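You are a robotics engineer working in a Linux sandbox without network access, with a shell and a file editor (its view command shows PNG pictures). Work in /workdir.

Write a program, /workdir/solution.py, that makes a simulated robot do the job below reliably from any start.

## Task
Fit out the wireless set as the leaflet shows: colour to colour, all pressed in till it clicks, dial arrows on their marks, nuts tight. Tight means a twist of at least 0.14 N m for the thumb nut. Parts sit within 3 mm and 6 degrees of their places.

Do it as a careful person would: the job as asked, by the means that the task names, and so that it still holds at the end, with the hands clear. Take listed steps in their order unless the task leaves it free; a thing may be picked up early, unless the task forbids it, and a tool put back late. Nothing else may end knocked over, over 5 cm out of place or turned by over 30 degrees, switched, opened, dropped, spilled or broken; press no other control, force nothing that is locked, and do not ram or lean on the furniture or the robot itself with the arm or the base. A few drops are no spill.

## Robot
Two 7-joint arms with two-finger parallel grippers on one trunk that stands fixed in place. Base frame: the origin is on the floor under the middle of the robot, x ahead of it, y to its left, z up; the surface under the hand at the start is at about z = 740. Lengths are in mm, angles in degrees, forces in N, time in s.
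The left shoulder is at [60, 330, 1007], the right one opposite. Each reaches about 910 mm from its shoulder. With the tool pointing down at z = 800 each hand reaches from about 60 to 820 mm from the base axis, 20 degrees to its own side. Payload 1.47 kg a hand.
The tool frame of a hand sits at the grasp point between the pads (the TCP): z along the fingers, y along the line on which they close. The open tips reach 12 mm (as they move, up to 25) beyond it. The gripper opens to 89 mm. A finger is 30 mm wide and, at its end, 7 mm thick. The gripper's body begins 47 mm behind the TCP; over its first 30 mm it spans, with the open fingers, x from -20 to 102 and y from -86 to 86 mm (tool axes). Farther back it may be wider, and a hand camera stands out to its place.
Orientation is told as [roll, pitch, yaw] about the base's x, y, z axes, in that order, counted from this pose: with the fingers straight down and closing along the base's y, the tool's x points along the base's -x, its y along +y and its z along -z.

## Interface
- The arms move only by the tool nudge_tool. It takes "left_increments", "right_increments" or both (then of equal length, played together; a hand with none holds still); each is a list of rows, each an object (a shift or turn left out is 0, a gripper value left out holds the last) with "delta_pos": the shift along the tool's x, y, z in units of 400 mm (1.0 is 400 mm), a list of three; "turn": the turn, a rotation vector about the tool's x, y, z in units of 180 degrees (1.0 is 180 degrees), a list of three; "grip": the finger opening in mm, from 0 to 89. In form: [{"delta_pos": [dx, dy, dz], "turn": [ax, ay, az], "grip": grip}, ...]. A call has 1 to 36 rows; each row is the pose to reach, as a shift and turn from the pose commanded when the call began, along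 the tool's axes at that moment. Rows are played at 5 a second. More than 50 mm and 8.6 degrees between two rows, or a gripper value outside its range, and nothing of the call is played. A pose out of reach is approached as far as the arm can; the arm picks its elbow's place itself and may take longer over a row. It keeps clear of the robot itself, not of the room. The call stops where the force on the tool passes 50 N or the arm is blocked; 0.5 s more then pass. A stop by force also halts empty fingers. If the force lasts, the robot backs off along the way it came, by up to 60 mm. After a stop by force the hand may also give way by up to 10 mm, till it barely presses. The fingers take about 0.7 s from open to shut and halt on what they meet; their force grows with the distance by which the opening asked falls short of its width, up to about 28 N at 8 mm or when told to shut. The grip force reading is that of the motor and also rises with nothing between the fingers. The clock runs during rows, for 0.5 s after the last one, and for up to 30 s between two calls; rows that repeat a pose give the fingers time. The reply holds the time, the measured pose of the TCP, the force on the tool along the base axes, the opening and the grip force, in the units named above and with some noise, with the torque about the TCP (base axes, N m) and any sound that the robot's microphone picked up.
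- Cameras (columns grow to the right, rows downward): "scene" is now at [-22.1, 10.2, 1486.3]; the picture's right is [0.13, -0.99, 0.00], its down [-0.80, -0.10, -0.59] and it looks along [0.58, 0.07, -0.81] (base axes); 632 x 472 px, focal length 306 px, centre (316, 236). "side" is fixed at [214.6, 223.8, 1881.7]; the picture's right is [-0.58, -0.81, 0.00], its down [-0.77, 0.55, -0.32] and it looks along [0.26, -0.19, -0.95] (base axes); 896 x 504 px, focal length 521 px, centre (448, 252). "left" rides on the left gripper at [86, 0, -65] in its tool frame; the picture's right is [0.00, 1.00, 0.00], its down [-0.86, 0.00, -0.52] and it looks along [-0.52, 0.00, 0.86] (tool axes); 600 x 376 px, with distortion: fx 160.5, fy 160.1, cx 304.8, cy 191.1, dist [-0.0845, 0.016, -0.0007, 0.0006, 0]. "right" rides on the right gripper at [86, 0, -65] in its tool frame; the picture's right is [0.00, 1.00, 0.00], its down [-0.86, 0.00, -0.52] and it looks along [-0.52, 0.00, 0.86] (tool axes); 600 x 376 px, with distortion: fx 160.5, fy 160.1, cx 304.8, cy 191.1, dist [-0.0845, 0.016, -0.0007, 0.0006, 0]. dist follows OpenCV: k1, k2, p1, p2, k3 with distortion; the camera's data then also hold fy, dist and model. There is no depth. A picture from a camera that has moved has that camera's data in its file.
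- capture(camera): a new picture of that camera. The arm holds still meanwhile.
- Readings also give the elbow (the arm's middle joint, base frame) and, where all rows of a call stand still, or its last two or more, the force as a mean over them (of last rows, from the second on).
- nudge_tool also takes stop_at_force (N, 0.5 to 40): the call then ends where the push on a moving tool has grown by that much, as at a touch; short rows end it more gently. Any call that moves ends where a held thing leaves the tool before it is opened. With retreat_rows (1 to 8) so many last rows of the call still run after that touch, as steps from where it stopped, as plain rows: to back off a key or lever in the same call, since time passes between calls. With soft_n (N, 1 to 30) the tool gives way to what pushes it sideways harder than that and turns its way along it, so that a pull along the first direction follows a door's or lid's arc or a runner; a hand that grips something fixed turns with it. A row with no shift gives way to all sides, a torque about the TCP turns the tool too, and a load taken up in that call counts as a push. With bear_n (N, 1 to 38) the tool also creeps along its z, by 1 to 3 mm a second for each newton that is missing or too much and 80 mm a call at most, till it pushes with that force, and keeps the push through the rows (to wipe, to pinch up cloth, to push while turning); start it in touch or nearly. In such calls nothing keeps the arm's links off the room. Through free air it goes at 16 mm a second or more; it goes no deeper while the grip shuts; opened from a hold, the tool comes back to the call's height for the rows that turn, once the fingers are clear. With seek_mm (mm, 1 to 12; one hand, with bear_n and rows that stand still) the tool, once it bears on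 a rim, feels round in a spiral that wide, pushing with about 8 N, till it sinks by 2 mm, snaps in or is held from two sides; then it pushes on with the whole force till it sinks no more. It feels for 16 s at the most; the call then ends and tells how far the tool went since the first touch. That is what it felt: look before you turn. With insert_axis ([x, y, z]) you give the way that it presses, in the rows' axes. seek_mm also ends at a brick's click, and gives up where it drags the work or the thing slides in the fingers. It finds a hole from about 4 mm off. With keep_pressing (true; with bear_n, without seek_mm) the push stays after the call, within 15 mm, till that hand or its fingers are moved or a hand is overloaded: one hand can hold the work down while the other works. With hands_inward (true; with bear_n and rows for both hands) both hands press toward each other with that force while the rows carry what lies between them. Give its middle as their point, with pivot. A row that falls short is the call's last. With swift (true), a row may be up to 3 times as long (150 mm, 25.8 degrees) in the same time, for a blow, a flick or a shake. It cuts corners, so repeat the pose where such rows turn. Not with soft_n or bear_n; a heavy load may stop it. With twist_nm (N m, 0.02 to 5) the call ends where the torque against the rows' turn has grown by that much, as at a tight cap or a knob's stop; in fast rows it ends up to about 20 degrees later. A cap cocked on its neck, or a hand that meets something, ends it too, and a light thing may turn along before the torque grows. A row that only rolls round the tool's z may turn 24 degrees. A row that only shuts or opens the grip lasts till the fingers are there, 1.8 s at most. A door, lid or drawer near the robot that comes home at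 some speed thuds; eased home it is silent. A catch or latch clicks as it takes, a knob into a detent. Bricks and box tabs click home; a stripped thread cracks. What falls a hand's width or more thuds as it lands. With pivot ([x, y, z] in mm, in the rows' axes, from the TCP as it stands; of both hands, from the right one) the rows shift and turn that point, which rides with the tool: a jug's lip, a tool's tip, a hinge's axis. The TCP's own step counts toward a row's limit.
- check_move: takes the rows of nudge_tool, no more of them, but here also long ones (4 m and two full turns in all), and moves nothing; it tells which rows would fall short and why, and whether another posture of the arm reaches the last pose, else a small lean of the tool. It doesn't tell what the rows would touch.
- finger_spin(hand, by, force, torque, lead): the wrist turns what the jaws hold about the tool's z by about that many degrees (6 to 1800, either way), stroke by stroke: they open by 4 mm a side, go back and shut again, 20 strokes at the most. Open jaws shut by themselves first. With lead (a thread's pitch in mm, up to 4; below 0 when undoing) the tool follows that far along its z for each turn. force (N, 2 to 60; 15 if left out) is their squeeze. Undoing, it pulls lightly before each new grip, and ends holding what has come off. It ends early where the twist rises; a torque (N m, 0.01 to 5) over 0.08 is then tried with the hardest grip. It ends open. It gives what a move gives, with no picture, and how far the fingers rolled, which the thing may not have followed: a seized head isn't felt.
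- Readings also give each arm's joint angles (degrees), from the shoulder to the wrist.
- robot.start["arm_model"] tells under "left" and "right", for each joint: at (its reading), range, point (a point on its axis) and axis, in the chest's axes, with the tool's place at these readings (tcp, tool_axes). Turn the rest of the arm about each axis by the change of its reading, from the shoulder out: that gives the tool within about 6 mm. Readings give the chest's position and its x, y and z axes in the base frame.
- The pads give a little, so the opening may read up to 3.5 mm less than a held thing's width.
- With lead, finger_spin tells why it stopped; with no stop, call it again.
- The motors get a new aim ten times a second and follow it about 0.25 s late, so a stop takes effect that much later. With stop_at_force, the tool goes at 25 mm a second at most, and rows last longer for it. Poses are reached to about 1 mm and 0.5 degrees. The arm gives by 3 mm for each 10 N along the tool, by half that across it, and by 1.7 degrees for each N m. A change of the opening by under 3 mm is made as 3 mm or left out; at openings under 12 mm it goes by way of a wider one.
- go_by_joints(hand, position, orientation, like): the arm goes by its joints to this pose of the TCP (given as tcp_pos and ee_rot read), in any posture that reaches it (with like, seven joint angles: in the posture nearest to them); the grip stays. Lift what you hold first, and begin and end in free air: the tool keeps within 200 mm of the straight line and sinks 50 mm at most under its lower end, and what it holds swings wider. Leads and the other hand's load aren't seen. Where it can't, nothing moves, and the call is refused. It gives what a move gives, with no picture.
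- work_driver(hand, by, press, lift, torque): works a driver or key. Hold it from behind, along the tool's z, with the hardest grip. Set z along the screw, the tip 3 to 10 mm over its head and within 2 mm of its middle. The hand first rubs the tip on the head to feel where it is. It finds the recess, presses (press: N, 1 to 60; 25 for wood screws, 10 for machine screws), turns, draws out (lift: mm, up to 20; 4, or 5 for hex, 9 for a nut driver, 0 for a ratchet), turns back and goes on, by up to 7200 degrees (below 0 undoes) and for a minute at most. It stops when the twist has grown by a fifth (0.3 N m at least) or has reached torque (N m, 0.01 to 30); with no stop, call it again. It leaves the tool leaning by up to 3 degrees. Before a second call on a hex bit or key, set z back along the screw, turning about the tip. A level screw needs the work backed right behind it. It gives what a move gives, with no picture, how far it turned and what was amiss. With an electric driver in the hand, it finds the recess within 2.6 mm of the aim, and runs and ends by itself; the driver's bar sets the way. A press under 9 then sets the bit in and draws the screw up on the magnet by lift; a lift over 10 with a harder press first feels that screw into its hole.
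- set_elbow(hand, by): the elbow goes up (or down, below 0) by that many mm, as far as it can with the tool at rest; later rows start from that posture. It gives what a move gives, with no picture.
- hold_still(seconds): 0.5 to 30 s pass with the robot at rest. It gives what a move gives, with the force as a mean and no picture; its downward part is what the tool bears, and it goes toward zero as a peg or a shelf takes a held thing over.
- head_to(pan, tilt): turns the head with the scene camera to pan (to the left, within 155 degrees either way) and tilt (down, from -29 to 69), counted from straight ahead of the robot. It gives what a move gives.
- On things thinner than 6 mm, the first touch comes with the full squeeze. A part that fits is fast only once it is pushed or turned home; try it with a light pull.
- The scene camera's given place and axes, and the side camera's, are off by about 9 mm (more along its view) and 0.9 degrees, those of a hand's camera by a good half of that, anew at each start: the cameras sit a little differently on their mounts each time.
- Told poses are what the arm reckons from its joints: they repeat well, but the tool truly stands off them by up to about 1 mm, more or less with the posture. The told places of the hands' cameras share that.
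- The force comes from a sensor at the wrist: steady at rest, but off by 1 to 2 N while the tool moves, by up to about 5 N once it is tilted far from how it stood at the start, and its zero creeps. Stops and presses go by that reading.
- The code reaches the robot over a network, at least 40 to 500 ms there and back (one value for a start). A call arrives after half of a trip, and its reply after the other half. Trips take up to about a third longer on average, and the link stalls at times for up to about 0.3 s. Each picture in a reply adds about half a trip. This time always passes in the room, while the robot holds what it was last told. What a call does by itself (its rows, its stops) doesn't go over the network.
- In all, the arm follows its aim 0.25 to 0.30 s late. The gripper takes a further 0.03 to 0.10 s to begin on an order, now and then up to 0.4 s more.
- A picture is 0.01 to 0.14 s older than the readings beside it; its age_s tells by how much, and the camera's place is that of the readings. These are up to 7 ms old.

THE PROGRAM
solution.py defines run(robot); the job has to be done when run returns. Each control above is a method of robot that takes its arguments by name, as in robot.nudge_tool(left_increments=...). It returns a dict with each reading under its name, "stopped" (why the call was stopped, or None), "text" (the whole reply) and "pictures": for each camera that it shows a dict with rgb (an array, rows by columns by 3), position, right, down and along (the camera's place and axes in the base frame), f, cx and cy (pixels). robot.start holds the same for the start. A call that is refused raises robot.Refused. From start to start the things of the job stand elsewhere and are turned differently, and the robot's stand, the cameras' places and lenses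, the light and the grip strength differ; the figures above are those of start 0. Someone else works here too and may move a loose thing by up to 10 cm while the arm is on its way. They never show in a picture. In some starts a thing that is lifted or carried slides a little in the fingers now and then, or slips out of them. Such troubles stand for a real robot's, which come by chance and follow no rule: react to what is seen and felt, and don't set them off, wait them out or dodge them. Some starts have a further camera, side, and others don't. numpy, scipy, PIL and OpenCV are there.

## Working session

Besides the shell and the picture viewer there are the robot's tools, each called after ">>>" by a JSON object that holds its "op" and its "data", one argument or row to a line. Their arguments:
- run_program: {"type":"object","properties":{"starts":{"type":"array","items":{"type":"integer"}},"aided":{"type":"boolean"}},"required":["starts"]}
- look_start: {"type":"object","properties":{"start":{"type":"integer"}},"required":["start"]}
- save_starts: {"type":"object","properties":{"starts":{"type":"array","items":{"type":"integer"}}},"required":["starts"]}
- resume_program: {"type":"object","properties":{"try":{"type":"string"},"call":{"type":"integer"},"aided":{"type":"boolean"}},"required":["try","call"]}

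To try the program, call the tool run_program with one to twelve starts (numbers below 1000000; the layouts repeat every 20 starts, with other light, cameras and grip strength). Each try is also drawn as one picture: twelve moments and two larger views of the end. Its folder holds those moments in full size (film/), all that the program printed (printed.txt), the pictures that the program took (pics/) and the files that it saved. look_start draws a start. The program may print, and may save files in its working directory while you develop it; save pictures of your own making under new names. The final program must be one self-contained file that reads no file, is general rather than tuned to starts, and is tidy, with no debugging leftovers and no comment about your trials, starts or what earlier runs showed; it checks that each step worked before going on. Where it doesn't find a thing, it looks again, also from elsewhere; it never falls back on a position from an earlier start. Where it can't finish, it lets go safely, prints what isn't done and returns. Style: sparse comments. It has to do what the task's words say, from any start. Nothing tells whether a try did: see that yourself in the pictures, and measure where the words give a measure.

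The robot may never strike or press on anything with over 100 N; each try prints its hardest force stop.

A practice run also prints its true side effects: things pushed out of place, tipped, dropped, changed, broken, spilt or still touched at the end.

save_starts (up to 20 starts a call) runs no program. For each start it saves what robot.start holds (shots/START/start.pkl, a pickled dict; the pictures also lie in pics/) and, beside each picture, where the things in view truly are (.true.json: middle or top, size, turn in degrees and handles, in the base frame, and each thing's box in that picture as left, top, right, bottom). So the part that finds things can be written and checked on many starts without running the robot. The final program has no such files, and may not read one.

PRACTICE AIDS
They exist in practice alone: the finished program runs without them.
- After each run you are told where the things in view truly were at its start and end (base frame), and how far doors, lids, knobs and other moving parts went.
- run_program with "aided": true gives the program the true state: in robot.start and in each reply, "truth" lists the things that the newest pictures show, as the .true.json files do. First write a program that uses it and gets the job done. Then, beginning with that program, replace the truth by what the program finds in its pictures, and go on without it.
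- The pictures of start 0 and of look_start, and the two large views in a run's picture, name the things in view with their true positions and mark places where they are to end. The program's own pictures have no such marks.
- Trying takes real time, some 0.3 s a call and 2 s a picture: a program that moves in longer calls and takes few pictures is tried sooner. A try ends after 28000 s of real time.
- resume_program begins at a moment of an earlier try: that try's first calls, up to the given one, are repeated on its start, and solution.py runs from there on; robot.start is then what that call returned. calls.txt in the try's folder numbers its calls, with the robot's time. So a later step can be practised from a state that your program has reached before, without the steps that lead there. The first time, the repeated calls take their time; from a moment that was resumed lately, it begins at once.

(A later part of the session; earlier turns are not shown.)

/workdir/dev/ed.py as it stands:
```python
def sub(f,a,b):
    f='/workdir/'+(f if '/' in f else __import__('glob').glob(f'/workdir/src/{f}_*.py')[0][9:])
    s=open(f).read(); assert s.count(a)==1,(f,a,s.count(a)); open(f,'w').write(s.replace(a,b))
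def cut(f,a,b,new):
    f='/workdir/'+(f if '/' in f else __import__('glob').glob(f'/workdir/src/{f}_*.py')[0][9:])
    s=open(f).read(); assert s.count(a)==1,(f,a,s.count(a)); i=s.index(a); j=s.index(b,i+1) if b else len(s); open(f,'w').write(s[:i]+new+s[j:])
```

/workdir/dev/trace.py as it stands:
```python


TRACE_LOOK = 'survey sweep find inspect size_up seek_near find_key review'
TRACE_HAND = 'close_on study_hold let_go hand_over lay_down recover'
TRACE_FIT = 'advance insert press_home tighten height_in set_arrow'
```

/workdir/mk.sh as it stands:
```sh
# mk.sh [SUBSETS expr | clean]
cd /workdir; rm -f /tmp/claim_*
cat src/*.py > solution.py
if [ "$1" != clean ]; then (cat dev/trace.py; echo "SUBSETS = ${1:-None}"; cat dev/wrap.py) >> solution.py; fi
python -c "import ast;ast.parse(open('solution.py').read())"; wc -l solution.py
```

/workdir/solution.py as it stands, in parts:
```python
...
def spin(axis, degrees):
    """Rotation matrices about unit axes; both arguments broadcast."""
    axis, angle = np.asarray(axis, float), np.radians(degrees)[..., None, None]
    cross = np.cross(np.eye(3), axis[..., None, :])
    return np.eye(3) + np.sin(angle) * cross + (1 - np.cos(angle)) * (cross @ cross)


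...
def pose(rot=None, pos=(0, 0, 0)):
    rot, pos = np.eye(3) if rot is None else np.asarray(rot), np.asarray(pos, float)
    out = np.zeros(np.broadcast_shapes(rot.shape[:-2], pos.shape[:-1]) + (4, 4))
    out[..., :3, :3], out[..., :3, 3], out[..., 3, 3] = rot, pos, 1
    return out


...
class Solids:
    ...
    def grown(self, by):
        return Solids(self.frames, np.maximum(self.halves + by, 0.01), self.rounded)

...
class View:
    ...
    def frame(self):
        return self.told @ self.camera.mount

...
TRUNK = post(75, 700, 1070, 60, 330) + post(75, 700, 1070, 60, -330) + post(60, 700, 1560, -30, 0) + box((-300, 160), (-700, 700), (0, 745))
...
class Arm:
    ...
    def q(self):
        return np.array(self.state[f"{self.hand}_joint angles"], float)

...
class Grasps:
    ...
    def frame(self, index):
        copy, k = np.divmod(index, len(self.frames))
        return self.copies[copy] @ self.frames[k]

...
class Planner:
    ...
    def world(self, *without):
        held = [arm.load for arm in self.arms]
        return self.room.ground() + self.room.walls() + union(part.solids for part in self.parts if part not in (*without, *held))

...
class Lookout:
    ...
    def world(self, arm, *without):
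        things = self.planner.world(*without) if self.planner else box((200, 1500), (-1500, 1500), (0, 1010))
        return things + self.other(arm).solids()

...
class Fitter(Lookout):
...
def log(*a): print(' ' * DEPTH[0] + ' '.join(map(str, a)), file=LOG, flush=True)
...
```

```bash
cd /workdir && grep -n -m3 -B5 -A2 -E "no clear way" /tmp/fake8/log.txt | cut -c1-190 | head -30; echo; grep -n -m1 -B6 -A8 -E "FAKE" /tmp/fake8/log.txt | cut -c1-190; echo; grep -n -m3 -B2 -A1 -E "out of reach" /tmp/fake8/log.txt | cut -c1-190
```

```text
169-  #165 go_by l t=369 [583.5 -31.  893.8] [  -0.  -24. -120.] F [ 0.   0.  -0.2] g 89.0    0s
170- < height_in 0.00 cpu 0.2
171-< advance  <nut [579.3 -38.3 839.2] z[  0   0 100] x-89 s=0.60 > cpu 2.0
172-> advance <nut [413.6 176.  747.5] z[  0   0 100] x-180 s=0.76 > seat nut
173- > inspect <nut [413.6 176.  747.5] z[  0   0 100] x-180 s=0.76 >
174:  ~ no clear way
175-  #167 go_by l t=371 [ 330.  440. 1130.] [  -0.   -0. -150.] F [ 0.   0.  -0.2] g 89.0    0s
176-  #168 go_by r t=373 [ 530.3 -221.2 1033.8] [ -2. -18. -51.] F [0. 0. 0.] g 89.0    0s
--
1119- #893 go_by r t=1556 [500.1 -49.8 895.8] [ -0.  -7. -30.] F [0. 0. 0.] g 89.0    0s
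1120-< set_arrow True cpu 0.2
1121-> advance <red plug [412.  244.6 746.9] z[-99 -12   2] x-125 s=0.60 > seat red plug
1122- > inspect <red plug [412.  244.6 746.9] z[-99 -12   2] x-125 s=0.60 >
1123-  #895 go_by r t=1558 [ 330. -440. 1130.] [ -0.  -0. -60.] F [0. 0. 0.] g 89.0    0s
1124:  ~ no clear way
1125-  #896 go_by l t=1560 [343.7 246.7 804.9] [  0. -24.  95.] F [ 0.   0.  -0.2] g 89.0    0s
1126-  #898 go_by l t=1563 [372.1 282.2 856.3] [   0.   -7. -155.] F [ 0.   0.  -0.2] g 89.0    0s
--
1149-! advance TROUBLE the right arm did not get there
1150-> recover
1151-< recover  cpu 0.0
1152-> advance <red plug [412.  244.6 746.9] z[-99 -12   2] x-125 s=0.60 > seat red plug
1153- > inspect <red plug [412.  244.6 746.9] z[-99 -12   2] x-125 s=0.60 >
1154:  ~ no clear way
1155-  #907 go_by l t=1576 [343.7 246.7 804.9] [  0. -24.  95.] F [ 0.   0.  -0.2] g 89.0    0s
1156-  #909 go_by l t=1579 [372.1 282.2 856.3] [   0.   -7. -155.] F [ 0.   0.  -0.2] g 89.0    0s

1132-  < size_up True cpu 0.0
1133- < inspect True cpu 1.7
1134- > route <red plug [412.  244.6 746.9] z[-99 -12   2] x-125 s=0.60 > seat red plug True
1135- < route move 8.6 ['grip right w14 [-20.7   0.4  24.8] z[ 50  -1 -87] x-1'] -> [495.5 215.5 839.2] z[  0   0 100] x47 SEAT cpu 1.0
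1136- #903 go_by l t=1568 [ 330.  440. 1130.] [  -0.   -0. -150.] F [ 0.   0.  -0.2] g 89.0    0s
1137- > close_on <red plug [412.  244.6 746.9] z[-99 -12   2] x-125 s=0.60 > grip right w14 [-20.7   0.4  24.8] z[ 50  -1 -87] x-1
1138:  FAKE UNREACHED [ 551.6 -235.9 1052.8] z[ 32 -57 -76] x143 66.90693264619954
1139-  STRAYED [ 30.   0.  -3. 111. -43.  74. -96.] [ -12.  -35.   -7.  121.   -4.   94. -138.]
1140-  #904 go_by r t=1570 [ 330. -440. 1130.] [ -0.  -0. -60.] F [0. 0. 0.] g 89.0    0s
1141-  FAKE UNREACHED [ 551.6 -235.9 1052.8] z[ 32 -57 -76] x143 66.90693264619954
1142-  STRAYED [ 30.   0.  -3. 111. -43.  74. -96.] [ -12.  -35.   -7.  121.   -4.   94. -138.]
1143-  #905 go_by r t=1572 [ 330. -440. 1130.] [ -0.  -0. -60.] F [0. 0. 0.] g 89.0    0s
1144-  FAKE UNREACHED [ 551.6 -235.9 1052.8] z[ 32 -57 -76] x143 66.90693264619954
1145-  STRAYED [ 30.   0.  -3. 111. -43.  74. -96.] [ -12.  -35.   -7.  121.   -4.   94. -138.]
1146-  #906 go_by r t=1574 [ 330. -440. 1130.] [ -0.  -0. -60.] F [0. 0. 0.] g 89.0    0s

63-  #96 go_by r t=113 [ 508.3 -416.7  941.7] [  -0.   15. -180.] F [0. 0. 0.] g 88.8    0s
64-  #97 go_by r t=114 [ 408.3 -416.7  891.7] [ -0.  15. 180.] F [0. 0. 0.] g 88.8    0s
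65:  ~ out of reach
66- < sweep [v33 v36 v39 v42 v45] cpu 1.7
--
765-  #619 go_by r t=1222 [408.3 -55.2 886.7] [ -0.  15. 180.] F [0. 0. 0.] g 89.0    0s
766-  #621 go_by r t=1223 [308.3 -55.2 886.7] [ -0.  15. 180.] F [0. 0. 0.] g 89.0    0s
767:  ~ out of reach
768-  #623 go_by r t=1225 [ 408.3 -236.   886.7] [ -0.  15. 180.] F [0. 0. 0.] g 89.0    0s
--
772-  #631 go_by r t=1232 [ 508.3 -416.7  886.7] [ -0.  15. 180.] F [0. 0. 0.] g 89.0    0s
773-  #633 go_by r t=1233 [ 408.3 -416.7  886.7] [ -0.  15. 180.] F [0. 0. 0.] g 89.0    0s
774:  ~ out of reach
775- < sweep [v589 v591 v593 v595 v598] cpu 0.5
```

```bash
cd /workdir && grep -h END runs/009*/log.txt; python - <<'E'
exec(open('/workdir/dev/ed.py').read())
sub('j','+ (q[:, 2] / 80) ** 2 +','+ (np.maximum(8 - np.abs(q[:, 1]), 0) / 8) ** 2 + (q[:, 2] / 80) ** 2 +')
sub('m','self.planner.world() + holder.grown(10)) < 15)','self.planner.world() + holder.grown(10) + TRUNK) < 15)')
E
bash mk.sh; cat >> solution.py <<'E'
_ins = Fitter.insert
def _insert(self, arm, seat, target):
    if seat.kind.name == 'dial' and seat.frame[0, 3] < 50 and os.getcwd()[-1] in '0123456789abcdefghijklmnopqrstuvwxyz_' and STATE.setdefault('test', len(open('log.txt').readline().split()[1]) and int(open('log.txt').readline().split()[1])) < 2:
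        log('TEST dial 12 off'); target = target @ pose(spin(Z, 12))
    return _ins(self, arm, seat, target)
Fitter.insert = _insert
E
head -1 runs/009*201/log.txt; python - <<'E'
s=open('/workdir/solution.py').read()
i=s.index("    if seat.kind.name == 'dial' and seat.frame[0, 3] < 50"); j=s.index('\n',i)
open('/workdir/solution.py','w').write(s[:i]+"    if seat.kind.name == 'dial' and seat.frame[0, 3] < 50 and int(open('log.txt').readline().split()[1]) < 2:"+s[j:])
E
tail -7 solution.py; free -m
```

```text
END 11:46:14 cpu 36 rss 563 t 554.0
END 11:39:10 cpu 29 rss 561 t 245.1
END 11:42:01 cpu 32 rss 563 t 372.5
END 11:41:44 cpu 35 rss 561 t 322.7
END 11:57:00 cpu 97 rss 609 t 1325.0
END 11:39:59 cpu 29 rss 561 t 280.4
END 11:44:43 cpu 35 rss 561 t 484.1
END 11:46:05 cpu 48 rss 562 t 603.5
END 11:39:18 cpu 31 rss 514 t 241.6
2285 solution.py
BEGIN 6 11:33:12 /workdir/runs/009_start201
    log('END', time.strftime('%X'), 'cpu %.0f' % time.process_time(), 'rss', resource.getrusage(resource.RUSAGE_SELF).ru_maxrss // 1024, 't', STATE['t'])
_ins = Fitter.insert
def _insert(self, arm, seat, target):
    if seat.kind.name == 'dial' and seat.frame[0, 3] < 50 and int(open('log.txt').readline().split()[1]) < 2:
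        log('TEST dial 12 off'); target = target @ pose(spin(Z, 12))
    return _ins(self, arm, seat, target)
Fitter.insert = _insert
               total        used        free      shared  buff/cache   available
Mem:            3984         360        3544          13         307        3624
Swap:              0           0           0
```

>>> {"op": "run_program", "data": {
  "starts": [301,303,308,309,311,313,314,316,317,318],
  "aided": true
}}

```text
start 301: the program ran to its end; ended at 2707 s after 1514 calls; force stops 0; side effects: none; picture: runs/010_start301/film.png
truly, at the start (base frame, mm): wireless case middle [545.0, 130.0, 792.0], turned -90.0 degrees; copper link middle [390.0, -200.0, 766.0], turned -90.0 degrees; thumb nut middle [570.0, 607.0, 747.0], turned 147.0 degrees; thumb nut middle [481.0, 353.0, 750.0], turned 107.0 degrees; resistor cartridge middle [454.0, -255.0, 766.0], turned -90.0 degrees; small knob middle [513.0, -83.0, 752.0], turned -114.0 degrees; small knob middle [644.0, -90.0, 751.0], turned 115.0 degrees; tuning dial middle [359.0, -78.0, 760.0], turned 88.0 degrees; tuning dial middle [602.0, -326.0, 759.0], turned 112.0 degrees; red plug middle [312.0, 334.0, 747.0], turned -178.0 degrees; yellow plug middle [329.0, 163.0, 747.0], turned -94.0 degrees; blue plug middle [352.0, 277.0, 747.0], turned -100.0 degrees; green coil middle [630.0, -200.0, 792.0], turned -90.0 degrees; red coil middle [630.0, -262.0, 788.0], turned -90.0 degrees; cream coil middle [375.0, -352.0, 749.0], turned 85.0 degrees; silver valve middle [489.0, 604.0, 759.0], turned 34.0 degrees
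truly, at the end (base frame, mm): wireless case middle [545.0, 130.0, 792.0], turned -90.0 degrees; copper link middle [550.0, 4.0, 829.0], turned -90.0 degrees; thumb nut middle [550.0, 40.0, 839.0], turned 132.0 degrees; thumb nut middle [550.0, -30.0, 839.0], turned 56.0 degrees; resistor cartridge middle [550.0, 107.0, 828.0], turned 90.0 degrees; small knob middle [470.0, 175.0, 832.0], turned -87.0 degrees; small knob middle [470.0, -33.0, 832.0], turned 155.0 degrees; tuning dial middle [470.0, 105.0, 832.0], turned -89.0 degrees; tuning dial middle [470.0, 30.0, 832.0], turned -89.0 degrees; red plug middle [470.0, 295.0, 838.0], turned -144.0 degrees; yellow plug middle [470.0, 260.0, 838.0], turned -72.0 degrees; blue plug middle [470.0, 225.0, 838.0], turned -71.0 degrees; green coil middle [550.0, 285.0, 867.0], turned -90.0 degrees; red coil middle [550.0, 225.0, 863.0], turned -90.0 degrees; cream coil middle [550.0, 165.0, 860.0], turned -90.0 degrees; silver valve middle [623.0, 85.0, 864.0], turned -87.0 degrees

start 303: the program ran to its end; ended at 4002 s after 2357 calls; force stops 6, the hardest at 155 N; side effects: wireless plug blue is still touched; picture: runs/010_start303/film.png
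truly, at the start (base frame, mm): wireless case middle [643.0, 165.0, 792.0], turned -87.0 degrees; copper link middle [490.0, -150.0, 766.0], turned -90.0 degrees; thumb nut middle [676.0, 417.0, 763.0], turned -9.0 degrees; thumb nut middle [462.0, 227.0, 747.0], turned 51.0 degrees; resistor cartridge middle [553.0, -205.0, 766.0], turned -90.0 degrees; small knob middle [424.0, -12.0, 751.0], turned -48.0 degrees; small knob middle [516.0, -281.0, 751.0], turned 157.0 degrees; tuning dial middle [626.0, -164.0, 767.0], turned -62.0 degrees; tuning dial middle [681.0, -275.0, 759.0], turned -104.0 degrees; red plug middle [436.0, 517.0, 747.0], turned 162.0 degrees; yellow plug middle [419.0, 468.0, 747.0], turned -151.0 degrees; blue plug middle [434.0, 314.0, 747.0], turned -124.0 degrees; green coil middle [730.0, -150.0, 792.0], turned -90.0 degrees; red coil middle [730.0, -212.0, 788.0], turned -90.0 degrees; cream coil middle [577.0, -300.0, 749.0], turned -91.0 degrees; silver valve middle [496.0, 438.0, 775.0], turned 108.0 degrees
truly, at the end (base frame, mm): wireless case middle [643.0, 165.0, 792.0], turned -87.0 degrees; copper link middle [670.0, 25.0, 820.0], turned -84.0 degrees; thumb nut middle [682.0, 69.0, 828.0], turned -119.0 degrees; thumb nut middle [455.0, -43.0, 747.0], turned 74.0 degrees; resistor cartridge middle [553.0, -204.0, 766.0], turned -90.0 degrees; small knob middle [415.0, -16.0, 752.0], turned -4.0 degrees; small knob middle [516.0, -281.0, 751.0], turned 157.0 degrees; tuning dial middle [625.0, -163.0, 767.0], turned -62.0 degrees; tuning dial middle [680.0, -275.0, 759.0], turned -103.0 degrees; red plug middle [589.0, 316.0, 825.0], turned 139.0 degrees; yellow plug middle [572.0, 282.0, 825.0], turned 151.0 degrees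; blue plug middle [573.0, 255.0, 862.0], turned 101.0 degrees; green coil middle [729.0, -149.0, 792.0], turned -90.0 degrees; red coil middle [729.0, -211.0, 788.0], turned -90.0 degrees; cream coil middle [577.0, -300.0, 749.0], turned -91.0 degrees; silver valve middle [498.0, 431.0, 775.0], turned 107.0 degrees
.py", line 1135, in nudge
    self.call("nudge_tool", **{f"{self.hand}_increments": self.rows(targets, grip, step)}, **options)
    ~~~~~~~~~^^^^^^^^^^^^^^^^^^^^^^^^^^^^^^^^^^^^^^^^^^^^^^^^^^^^^^^^^^^^^^^^^^^^^^^^^^^^^^^^^^^^^^^^
  File "solution.py", line 1102, in call
    reply = getattr(self.robot, control)(**arguments)
  File "solution.py", line 2185, in f
    if STATE['t'] > 4000: raise RuntimeError('too long')
                          ^^^^^^^^^^^^^^^^^^^^^^^^^^^^^^
RuntimeError: too long

start 308: the program ran to its end; ended at 3613 s after 2244 calls; force stops 1, the hardest at 78 N; side effects: none; picture: runs/010_start308/film.png
truly, at the start (base frame, mm): wireless case middle [573.0, 51.0, 792.0], turned -89.0 degrees; copper link middle [402.0, -291.0, 766.0], turned -89.0 degrees; thumb nut middle [414.0, 175.0, 747.0], turned 80.0 degrees; thumb nut middle [633.0, 409.0, 763.0], turned 69.0 degrees; resistor cartridge middle [466.0, -345.0, 766.0], turned -89.0 degrees; small knob middle [372.0, -139.0, 751.0], turned -90.0 degrees; small knob middle [649.0, -438.0, 751.0], turned 92.0 degrees; tuning dial middle [478.0, -233.0, 767.0], turned -56.0 degrees; tuning dial middle [580.0, -443.0, 751.0], turned -27.0 degrees; red plug middle [413.0, 244.0, 747.0], turned 8.0 degrees; yellow plug middle [392.0, 92.0, 747.0], turned -121.0 degrees; blue plug middle [454.0, 480.0, 747.0], turned 147.0 degrees; green coil middle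 [642.0, -287.0, 792.0], turned -89.0 degrees; red coil middle [643.0, -349.0, 788.0], turned -89.0 degrees; cream coil middle [641.0, -225.0, 784.0], turned -89.0 degrees; silver valve middle [539.0, 497.0, 759.0], turned 44.0 degrees
truly, at the end (base frame, mm): wireless case middle [573.0, 51.0, 792.0], turned -89.0 degrees; copper link middle [579.0, -73.0, 829.0], turned -89.0 degrees; thumb nut middle [579.0, -39.0, 839.0], turned -17.0 degrees; thumb nut middle [580.0, -109.0, 839.0], turned -65.0 degrees; resistor cartridge middle [578.0, 29.0, 828.0], turned 91.0 degrees; small knob middle [498.0, 95.0, 832.0], turned -52.0 degrees; small knob middle [500.0, -113.0, 832.0], turned 119.0 degrees; tuning dial middle [498.0, 25.0, 832.0], turned -96.0 degrees; tuning dial middle [499.0, -50.0, 832.0], turned -90.0 degrees; red plug middle [496.0, 215.0, 838.0], turned -134.0 degrees; yellow plug middle [497.0, 180.0, 838.0], turned -11.0 degrees; blue plug middle [497.0, 145.0, 838.0], turned -144.0 degrees; green coil middle [576.0, 206.0, 867.0], turned -90.0 degrees; red coil middle [577.0, 146.0, 863.0], turned -90.0 degrees; cream coil middle [578.0, 86.0, 860.0], turned -90.0 degrees; silver valve middle [652.0, 7.0, 864.0], turned -85.0 degrees
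Not done: orange valve

start 309: the program ran to its end; ended at 4001 s after 2212 calls; force stops 1, the hardest at 56 N; side effects: wireless valve is still touched; picture: runs/010_start309/film.png
truly, at the start (base frame, mm): wireless case middle [578.0, 36.0, 792.0], turned -92.0 degrees; copper link middle [438.0, -295.0, 766.0], turned -91.0 degrees; thumb nut middle [424.0, 277.0, 763.0], turned 37.0 degrees; thumb nut middle [367.0, 372.0, 747.0], turned -120.0 degrees; resistor cartridge middle [501.0, -351.0, 766.0], turned -91.0 degrees; small knob middle [388.0, -212.0, 751.0], turned 12.0 degrees; small knob middle [379.0, -19.0, 751.0], turned -123.0 degrees; tuning dial middle [563.0, -235.0, 767.0], turned -90.0 degrees; tuning dial middle [684.0, -222.0, 767.0], turned 135.0 degrees; red plug middle [363.0, 286.0, 747.0], turned -134.0 degrees; yellow plug middle [579.0, 510.0, 747.0], turned 48.0 degrees; blue plug middle [520.0, 524.0, 747.0], turned -72.0 degrees; green coil middle [678.0, -298.0, 792.0], turned -91.0 degrees; red coil middle [678.0, -360.0, 788.0], turned -91.0 degrees; cream coil middle [694.0, -421.0, 749.0], turned -16.0 degrees; silver valve middle [486.0, 420.0, 775.0], turned -111.0 degrees
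truly, at the end (base frame, mm): wireless case middle [578.0, 36.0, 792.0], turned -92.0 degrees; copper link middle [579.0, -90.0, 829.0], turned 88.0 degrees; thumb nut middle [580.0, -54.0, 839.0], turned -9.0 degrees; thumb nut middle [578.0, -124.0, 839.0], turned -31.0 degrees; resistor cartridge middle [582.0, 11.0, 831.0], turned -92.0 degrees; small knob middle [498.0, -125.0, 832.0], turned 24.0 degrees; small knob middle [504.0, 83.0, 832.0], turned -102.0 degrees; tuning dial middle [500.0, -62.0, 832.0], turned -93.0 degrees; tuning dial middle [502.0, 13.0, 832.0], turned -90.0 degrees; red plug middle [507.0, 203.0, 838.0], turned 153.0 degrees; yellow plug middle [506.0, 168.0, 838.0], turned 8.0 degrees; blue plug middle [505.0, 133.0, 838.0], turned -12.0 degrees; green coil middle [587.0, 191.0, 867.0], turned -92.0 degrees; red coil middle [585.0, 131.0, 863.0], turned -92.0 degrees; cream coil middle [694.0, -421.0, 749.0], turned -16.0 degrees; silver valve middle [659.0, 169.0, 865.0], turned -97.0 degrees
nd=self.hand, position=tool[:3, 3].tolist(), orientation=to_angles(tool[:3, :3]), like=q.tolist())
    ~~~~~~~~~^^^^^^^^^^^^^^^^^^^^^^^^^^^^^^^^^^^^^^^^^^^^^^^^^^^^^^^^^^^^^^^^^^^^^^^^^^^^^^^^^^^^^^^^^^^^^^^^^^^^^^^^^^^^^^^^^^^^^
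  File "solution.py", line 1102, in call
    reply = getattr(self.robot, control)(**arguments)
  File "solution.py", line 2185, in f
    if STATE['t'] > 4000: raise RuntimeError('too long')
                          ^^^^^^^^^^^^^^^^^^^^^^^^^^^^^^
RuntimeError: too long

start 311: the program ran to its end; ended at 3269 s after 1976 calls; force stops 0; side effects: wireless plug yellow on the floor; wireless valve broken; picture: runs/010_start311/film.png
truly, at the start (base frame, mm): wireless case middle [645.0, 180.0, 792.0], turned -90.0 degrees; copper link middle [482.0, -159.0, 766.0], turned -101.0 degrees; thumb nut middle [439.0, 442.0, 747.0], turned 47.0 degrees; thumb nut middle [528.0, 509.0, 763.0], turned 165.0 degrees; resistor cartridge middle [533.0, -225.0, 766.0], turned -101.0 degrees; small knob middle [680.0, -63.0, 752.0], turned 174.0 degrees; small knob middle [464.0, 20.0, 751.0], turned 81.0 degrees; tuning dial middle [472.0, -66.0, 767.0], turned -14.0 degrees; tuning dial middle [620.0, -206.0, 767.0], turned 12.0 degrees; red plug middle [589.0, 395.0, 747.0], turned 18.0 degrees; yellow plug middle [464.0, 190.0, 747.0], turned 117.0 degrees; blue plug middle [478.0, 643.0, 747.0], turned -75.0 degrees; green coil middle [717.0, -204.0, 792.0], turned -101.0 degrees; red coil middle [706.0, -265.0, 788.0], turned -101.0 degrees; cream coil middle [471.0, 101.0, 749.0], turned 62.0 degrees; silver valve middle [563.0, 678.0, 759.0], turned -6.0 degrees
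truly, at the end (base frame, mm): wireless case middle [647.0, 179.0, 792.0], turned -91.0 degrees; copper link middle [651.0, 55.0, 829.0], turned -91.0 degrees; thumb nut middle [650.0, 19.0, 839.0], turned -52.0 degrees; thumb nut middle [651.0, 89.0, 839.0], turned 102.0 degrees; resistor cartridge middle [652.0, 156.0, 828.0], turned -91.0 degrees; small knob middle [570.0, 17.0, 832.0], turned -146.0 degrees; small knob middle [572.0, 225.0, 832.0], turned 108.0 degrees; tuning dial middle [571.0, 155.0, 832.0], turned -86.0 degrees; tuning dial middle [571.0, 80.0, 832.0], turned -90.0 degrees; red plug middle [589.0, 395.0, 747.0], turned 18.0 degrees; yellow plug middle [559.0, -93.0, 7.0], turned 51.0 degrees; blue plug middle [573.0, 275.0, 838.0], turned 178.0 degrees; green coil middle [653.0, 334.0, 867.0], turned -91.0 degrees; red coil middle [653.0, 274.0, 863.0], turned 89.0 degrees; cream coil middle [652.0, 214.0, 860.0], turned -91.0 degrees; silver valve middle [727.0, 314.0, 865.0], turned -87.0 degrees
Not done: red plug
Not done: yellow plug
Not done: blue valve

start 313: the program ran to its end; ended at 4002 s after 1982 calls; force stops 0; side effects: none; picture: runs/010_start313/film.png
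truly, at the start (base frame, mm): wireless case middle [619.0, 120.0, 792.0], turned -85.0 degrees; copper link middle [465.0, -229.0, 766.0], turned -93.0 degrees; thumb nut middle [491.0, 569.0, 763.0], turned -14.0 degrees; thumb nut middle [519.0, 428.0, 763.0], turned 103.0 degrees; resistor cartridge middle [526.0, -287.0, 766.0], turned -93.0 degrees; small knob middle [610.0, -323.0, 767.0], turned 22.0 degrees; small knob middle [429.0, -66.0, 751.0], turned 46.0 degrees; tuning dial middle [557.0, -208.0, 767.0], turned 10.0 degrees; tuning dial middle [466.0, -323.0, 767.0], turned 9.0 degrees; red plug middle [436.0, 90.0, 747.0], turned -56.0 degrees; yellow plug middle [749.0, 349.0, 747.0], turned -99.0 degrees; blue plug middle [450.0, 286.0, 747.0], turned 105.0 degrees; green coil middle [705.0, -240.0, 792.0], turned -93.0 degrees; red coil middle [702.0, -302.0, 788.0], turned -93.0 degrees; cream coil middle [707.0, -178.0, 784.0], turned -93.0 degrees; silver valve middle [715.0, 479.0, 775.0], turned -75.0 degrees
truly, at the end (base frame, mm): wireless case middle [620.0, 121.0, 792.0], turned -85.0 degrees; copper link middle [636.0, -2.0, 829.0], turned -85.0 degrees; thumb nut middle [633.0, 32.0, 839.0], turned -14.0 degrees; thumb nut middle [639.0, -38.0, 839.0], turned 77.0 degrees; resistor cartridge middle [627.0, 99.0, 828.0], turned -85.0 degrees; small knob middle [559.0, -48.0, 832.0], turned 43.0 degrees; small knob middle [541.0, 159.0, 832.0], turned 53.0 degrees; tuning dial middle [554.0, 15.0, 832.0], turned -85.0 degrees; tuning dial middle [547.0, 90.0, 832.0], turned -86.0 degrees; red plug middle [531.0, 279.0, 838.0], turned -26.0 degrees; yellow plug middle [534.0, 244.0, 838.0], turned 69.0 degrees; blue plug middle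 [450.0, 290.0, 747.0], turned 97.0 degrees; green coil middle [611.0, 276.0, 867.0], turned -85.0 degrees; red coil middle [617.0, 216.0, 863.0], turned -85.0 degrees; cream coil middle [622.0, 156.0, 860.0], turned -86.0 degrees; silver valve middle [686.0, 262.0, 864.0], turned -86.0 degrees
60, in capture
    v = _capture(self); v.n = STATE['n']; VIEWS[v.n] = (self.hand, v.tool, self.width)
  File "solution.py", line 1112, in capture
    return View(self.camera, self.robot.capture(camera=self.hand)["pictures"][self.hand], self.tool, self.width)
                             ~~~~~~~~~~~~~~~~~~^^^^^^^^^^^^^^^^^^
  File "solution.py", line 2185, in f
    if STATE['t'] > 4000: raise RuntimeError('too long')
                          ^^^^^^^^^^^^^^^^^^^^^^^^^^^^^^
RuntimeError: too long

start 314: the program ran to its end; ended at 3319 s after 2019 calls; force stops 0; side effects: none; picture: runs/010_start314/film.png
truly, at the start (base frame, mm): wireless case middle [651.0, 173.0, 792.0], turned -90.0 degrees; copper link middle [500.0, -135.0, 766.0], turned -90.0 degrees; thumb nut middle [444.0, 584.0, 750.0], turned -146.0 degrees; thumb nut middle [518.0, 652.0, 747.0], turned -82.0 degrees; resistor cartridge middle [563.0, -190.0, 766.0], turned -90.0 degrees; small knob middle [616.0, -195.0, 767.0], turned 146.0 degrees; small knob middle [489.0, -289.0, 751.0], turned 149.0 degrees; tuning dial middle [451.0, 0.0, 751.0], turned 45.0 degrees; tuning dial middle [633.0, -86.0, 767.0], turned 144.0 degrees; red plug middle [594.0, 648.0, 747.0], turned -32.0 degrees; yellow plug middle [430.0, 511.0, 747.0], turned 153.0 degrees; blue plug middle [411.0, 600.0, 747.0], turned 91.0 degrees; green coil middle [740.0, -135.0, 792.0], turned -90.0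 degrees; red coil middle [740.0, -197.0, 788.0], turned -90.0 degrees; cream coil middle [657.0, -305.0, 749.0], turned -117.0 degrees; silver valve middle [496.0, 508.0, 775.0], turned 31.0 degrees
truly, at the end (base frame, mm): wireless case middle [650.0, 173.0, 792.0], turned -90.0 degrees; copper link middle [656.0, 48.0, 829.0], turned -91.0 degrees; thumb nut middle [656.0, 83.0, 839.0], turned -7.0 degrees; thumb nut middle [656.0, 13.0, 839.0], turned -83.0 degrees; resistor cartridge middle [655.0, 150.0, 828.0], turned -90.0 degrees; small knob middle [576.0, 9.0, 832.0], turned -179.0 degrees; small knob middle [575.0, 217.0, 832.0], turned 148.0 degrees; tuning dial middle [575.0, 147.0, 832.0], turned -88.0 degrees; tuning dial middle [576.0, 72.0, 832.0], turned -88.0 degrees; red plug middle [575.0, 337.0, 838.0], turned -33.0 degrees; yellow plug middle [575.0, 302.0, 838.0], turned -76.0 degrees; blue plug middle [575.0, 267.0, 838.0], turned -168.0 degrees; green coil middle [655.0, 328.0, 867.0], turned -89.0 degrees; red coil middle [655.0, 268.0, 863.0], turned 90.0 degrees; cream coil middle [655.0, 208.0, 860.0], turned -90.0 degrees; silver valve middle [729.0, 128.0, 864.0], turned -90.0 degrees
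Not done: orange valve

start 316: the program ran to its end; ended at 3752 s after 1785 calls; force stops 0; side effects: none; picture: runs/010_start316/film.png
truly, at the start (base frame, mm): wireless case middle [595.0, 80.0, 792.0], turned -90.0 degrees; copper link middle [459.0, -268.0, 766.0], turned -88.0 degrees; thumb nut middle [457.0, 543.0, 747.0], turned -137.0 degrees; thumb nut middle [445.0, 286.0, 747.0], turned 102.0 degrees; resistor cartridge middle [524.0, -321.0, 766.0], turned -88.0 degrees; small knob middle [428.0, 115.0, 751.0], turned -8.0 degrees; small knob middle [422.0, -113.0, 751.0], turned 68.0 degrees; tuning dial middle [583.0, -322.0, 767.0], turned 165.0 degrees; tuning dial middle [700.0, -391.0, 751.0], turned 123.0 degrees; red plug middle [520.0, 582.0, 747.0], turned 3.0 degrees; yellow plug middle [351.0, 242.0, 747.0], turned 125.0 degrees; blue plug middle [702.0, 569.0, 747.0], turned 35.0 degrees; green coil middle [699.0, -260.0, 792.0], turned -88.0 degrees; red coil middle [701.0, -322.0, 788.0], turned -88.0 degrees; cream coil middle [697.0, -198.0, 784.0], turned -88.0 degrees; silver valve middle [599.0, 579.0, 759.0], turned 17.0 degrees
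truly, at the end (base frame, mm): wireless case middle [595.0, 80.0, 792.0], turned -90.0 degrees; copper link middle [600.0, -45.0, 829.0], turned -91.0 degrees; thumb nut middle [600.0, -10.0, 839.0], turned -103.0 degrees; thumb nut middle [600.0, -80.0, 839.0], turned 138.0 degrees; resistor cartridge middle [600.0, 59.0, 828.0], turned 90.0 degrees; small knob middle [520.0, 125.0, 832.0], turned 4.0 degrees; small knob middle [520.0, -83.0, 832.0], turned 60.0 degrees; tuning dial middle [520.0, 55.0, 832.0], turned -88.0 degrees; tuning dial middle [520.0, -20.0, 832.0], turned -91.0 degrees; red plug middle [520.0, 245.0, 838.0], turned -2.0 degrees; yellow plug middle [520.0, 210.0, 838.0], turned -116.0 degrees; blue plug middle [520.0, 175.0, 838.0], turned 33.0 degrees; green coil middle [600.0, 235.0, 867.0], turned -91.0 degrees; red coil middle [600.0, 175.0, 863.0], turned -91.0 degrees; cream coil middle [600.0, 115.0, 860.0], turned -90.0 degrees; silver valve middle [673.0, 215.0, 864.0], turned -90.0 degrees

start 317: the program ran to its end; ended at 3520 s after 1904 calls; force stops 0; side effects: none; picture: runs/010_start317/film.png
truly, at the start (base frame, mm): wireless case middle [647.0, 85.0, 792.0], turned -90.0 degrees; copper link middle [501.0, -231.0, 766.0], turned -94.0 degrees; thumb nut middle [412.0, 358.0, 747.0], turned -85.0 degrees; thumb nut middle [468.0, 82.0, 747.0], turned -118.0 degrees; resistor cartridge middle [560.0, -290.0, 766.0], turned -94.0 degrees; small knob middle [450.0, -254.0, 752.0], turned 103.0 degrees; small knob middle [713.0, -407.0, 751.0], turned -38.0 degrees; tuning dial middle [638.0, -183.0, 767.0], turned 99.0 degrees; tuning dial middle [468.0, -37.0, 751.0], turned 173.0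 degrees; red plug middle [484.0, 528.0, 747.0], turned 136.0 degrees; yellow plug middle [402.0, 183.0, 747.0], turned -129.0 degrees; blue plug middle [480.0, 264.0, 747.0], turned 139.0 degrees; green coil middle [740.0, -247.0, 792.0], turned -94.0 degrees; red coil middle [736.0, -309.0, 788.0], turned -94.0 degrees; cream coil middle [627.0, -377.0, 749.0], turned 8.0 degrees; silver valve middle [692.0, 594.0, 759.0], turned 156.0 degrees
truly, at the end (base frame, mm): wireless case middle [647.0, 85.0, 792.0], turned -90.0 degrees; copper link middle [653.0, -41.0, 829.0], turned -90.0 degrees; thumb nut middle [652.0, -5.0, 839.0], turned 7.0 degrees; thumb nut middle [653.0, -75.0, 839.0], turned 133.0 degrees; resistor cartridge middle [652.0, 62.0, 828.0], turned -90.0 degrees; small knob middle [572.0, 130.0, 832.0], turned -132.0 degrees; small knob middle [573.0, -78.0, 832.0], turned -12.0 degrees; tuning dial middle [572.0, -15.0, 832.0], turned -90.0 degrees; tuning dial middle [572.0, 60.0, 832.0], turned -93.0 degrees; red plug middle [571.0, 250.0, 838.0], turned 63.0 degrees; yellow plug middle [402.0, 183.0, 747.0], turned -129.0 degrees; blue plug middle [571.0, 180.0, 838.0], turned 175.0 degrees; green coil middle [651.0, 240.0, 867.0], turned -90.0 degrees; red coil middle [651.0, 180.0, 863.0], turned -91.0 degrees; cream coil middle [652.0, 120.0, 860.0], turned -90.0 degrees; silver valve middle [725.0, 40.0, 864.0], turned -90.0 degrees
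Not done: yellow plug

start 318: the program ran to its end; ended at 2179 s after 1091 calls; force stops 0; side effects: none; picture: runs/010_start318/film.png
truly, at the start (base frame, mm): wireless case middle [545.0, 130.0, 792.0], turned -90.0 degrees; copper link middle [400.0, -211.0, 766.0], turned -89.0 degrees; thumb nut middle [327.0, 432.0, 747.0], turned -47.0 degrees; thumb nut middle [606.0, 337.0, 747.0], turned -157.0 degrees; resistor cartridge middle [465.0, -265.0, 766.0], turned -89.0 degrees; small knob middle [363.0, 130.0, 751.0], turned 119.0 degrees; small knob middle [323.0, -144.0, 751.0], turned -79.0 degrees; tuning dial middle [544.0, -160.0, 767.0], turned -124.0 degrees; tuning dial middle [575.0, -342.0, 751.0], turned -56.0 degrees; red plug middle [636.0, 592.0, 747.0], turned 159.0 degrees; yellow plug middle [331.0, 300.0, 747.0], turned -101.0 degrees; blue plug middle [575.0, 644.0, 747.0], turned 123.0 degrees; green coil middle [640.0, -206.0, 792.0], turned -89.0 degrees; red coil middle [642.0, -268.0, 788.0], turned -89.0 degrees; cream coil middle [639.0, -144.0, 784.0], turned -89.0 degrees; silver valve middle [411.0, 651.0, 759.0], turned -124.0 degrees
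truly, at the end (base frame, mm): wireless case middle [545.0, 130.0, 792.0], turned -90.0 degrees; copper link middle [550.0, 6.0, 829.0], turned -90.0 degrees; thumb nut middle [550.0, 40.0, 839.0], turned -158.0 degrees; thumb nut middle [550.0, -30.0, 839.0], turned 164.0 degrees; resistor cartridge middle [550.0, 108.0, 828.0], turned 90.0 degrees; small knob middle [470.0, 175.0, 832.0], turned 109.0 degrees; small knob middle [470.0, -33.0, 832.0], turned -52.0 degrees; tuning dial middle [470.0, 105.0, 832.0], turned -91.0 degrees; tuning dial middle [470.0, 30.0, 832.0], turned -89.0 degrees; red plug middle [470.0, 295.0, 838.0], turned -42.0 degrees; yellow plug middle [470.0, 260.0, 838.0], turned -132.0 degrees; blue plug middle [470.0, 225.0, 838.0], turned 102.0 degrees; green coil middle [550.0, 285.0, 867.0], turned -90.0 degrees; red coil middle [550.0, 225.0, 863.0], turned -90.0 degrees; cream coil middle [550.0, 165.0, 860.0], turned -91.0 degrees; silver valve middle [624.0, 85.0, 865.0], turned -93.0 degrees
```

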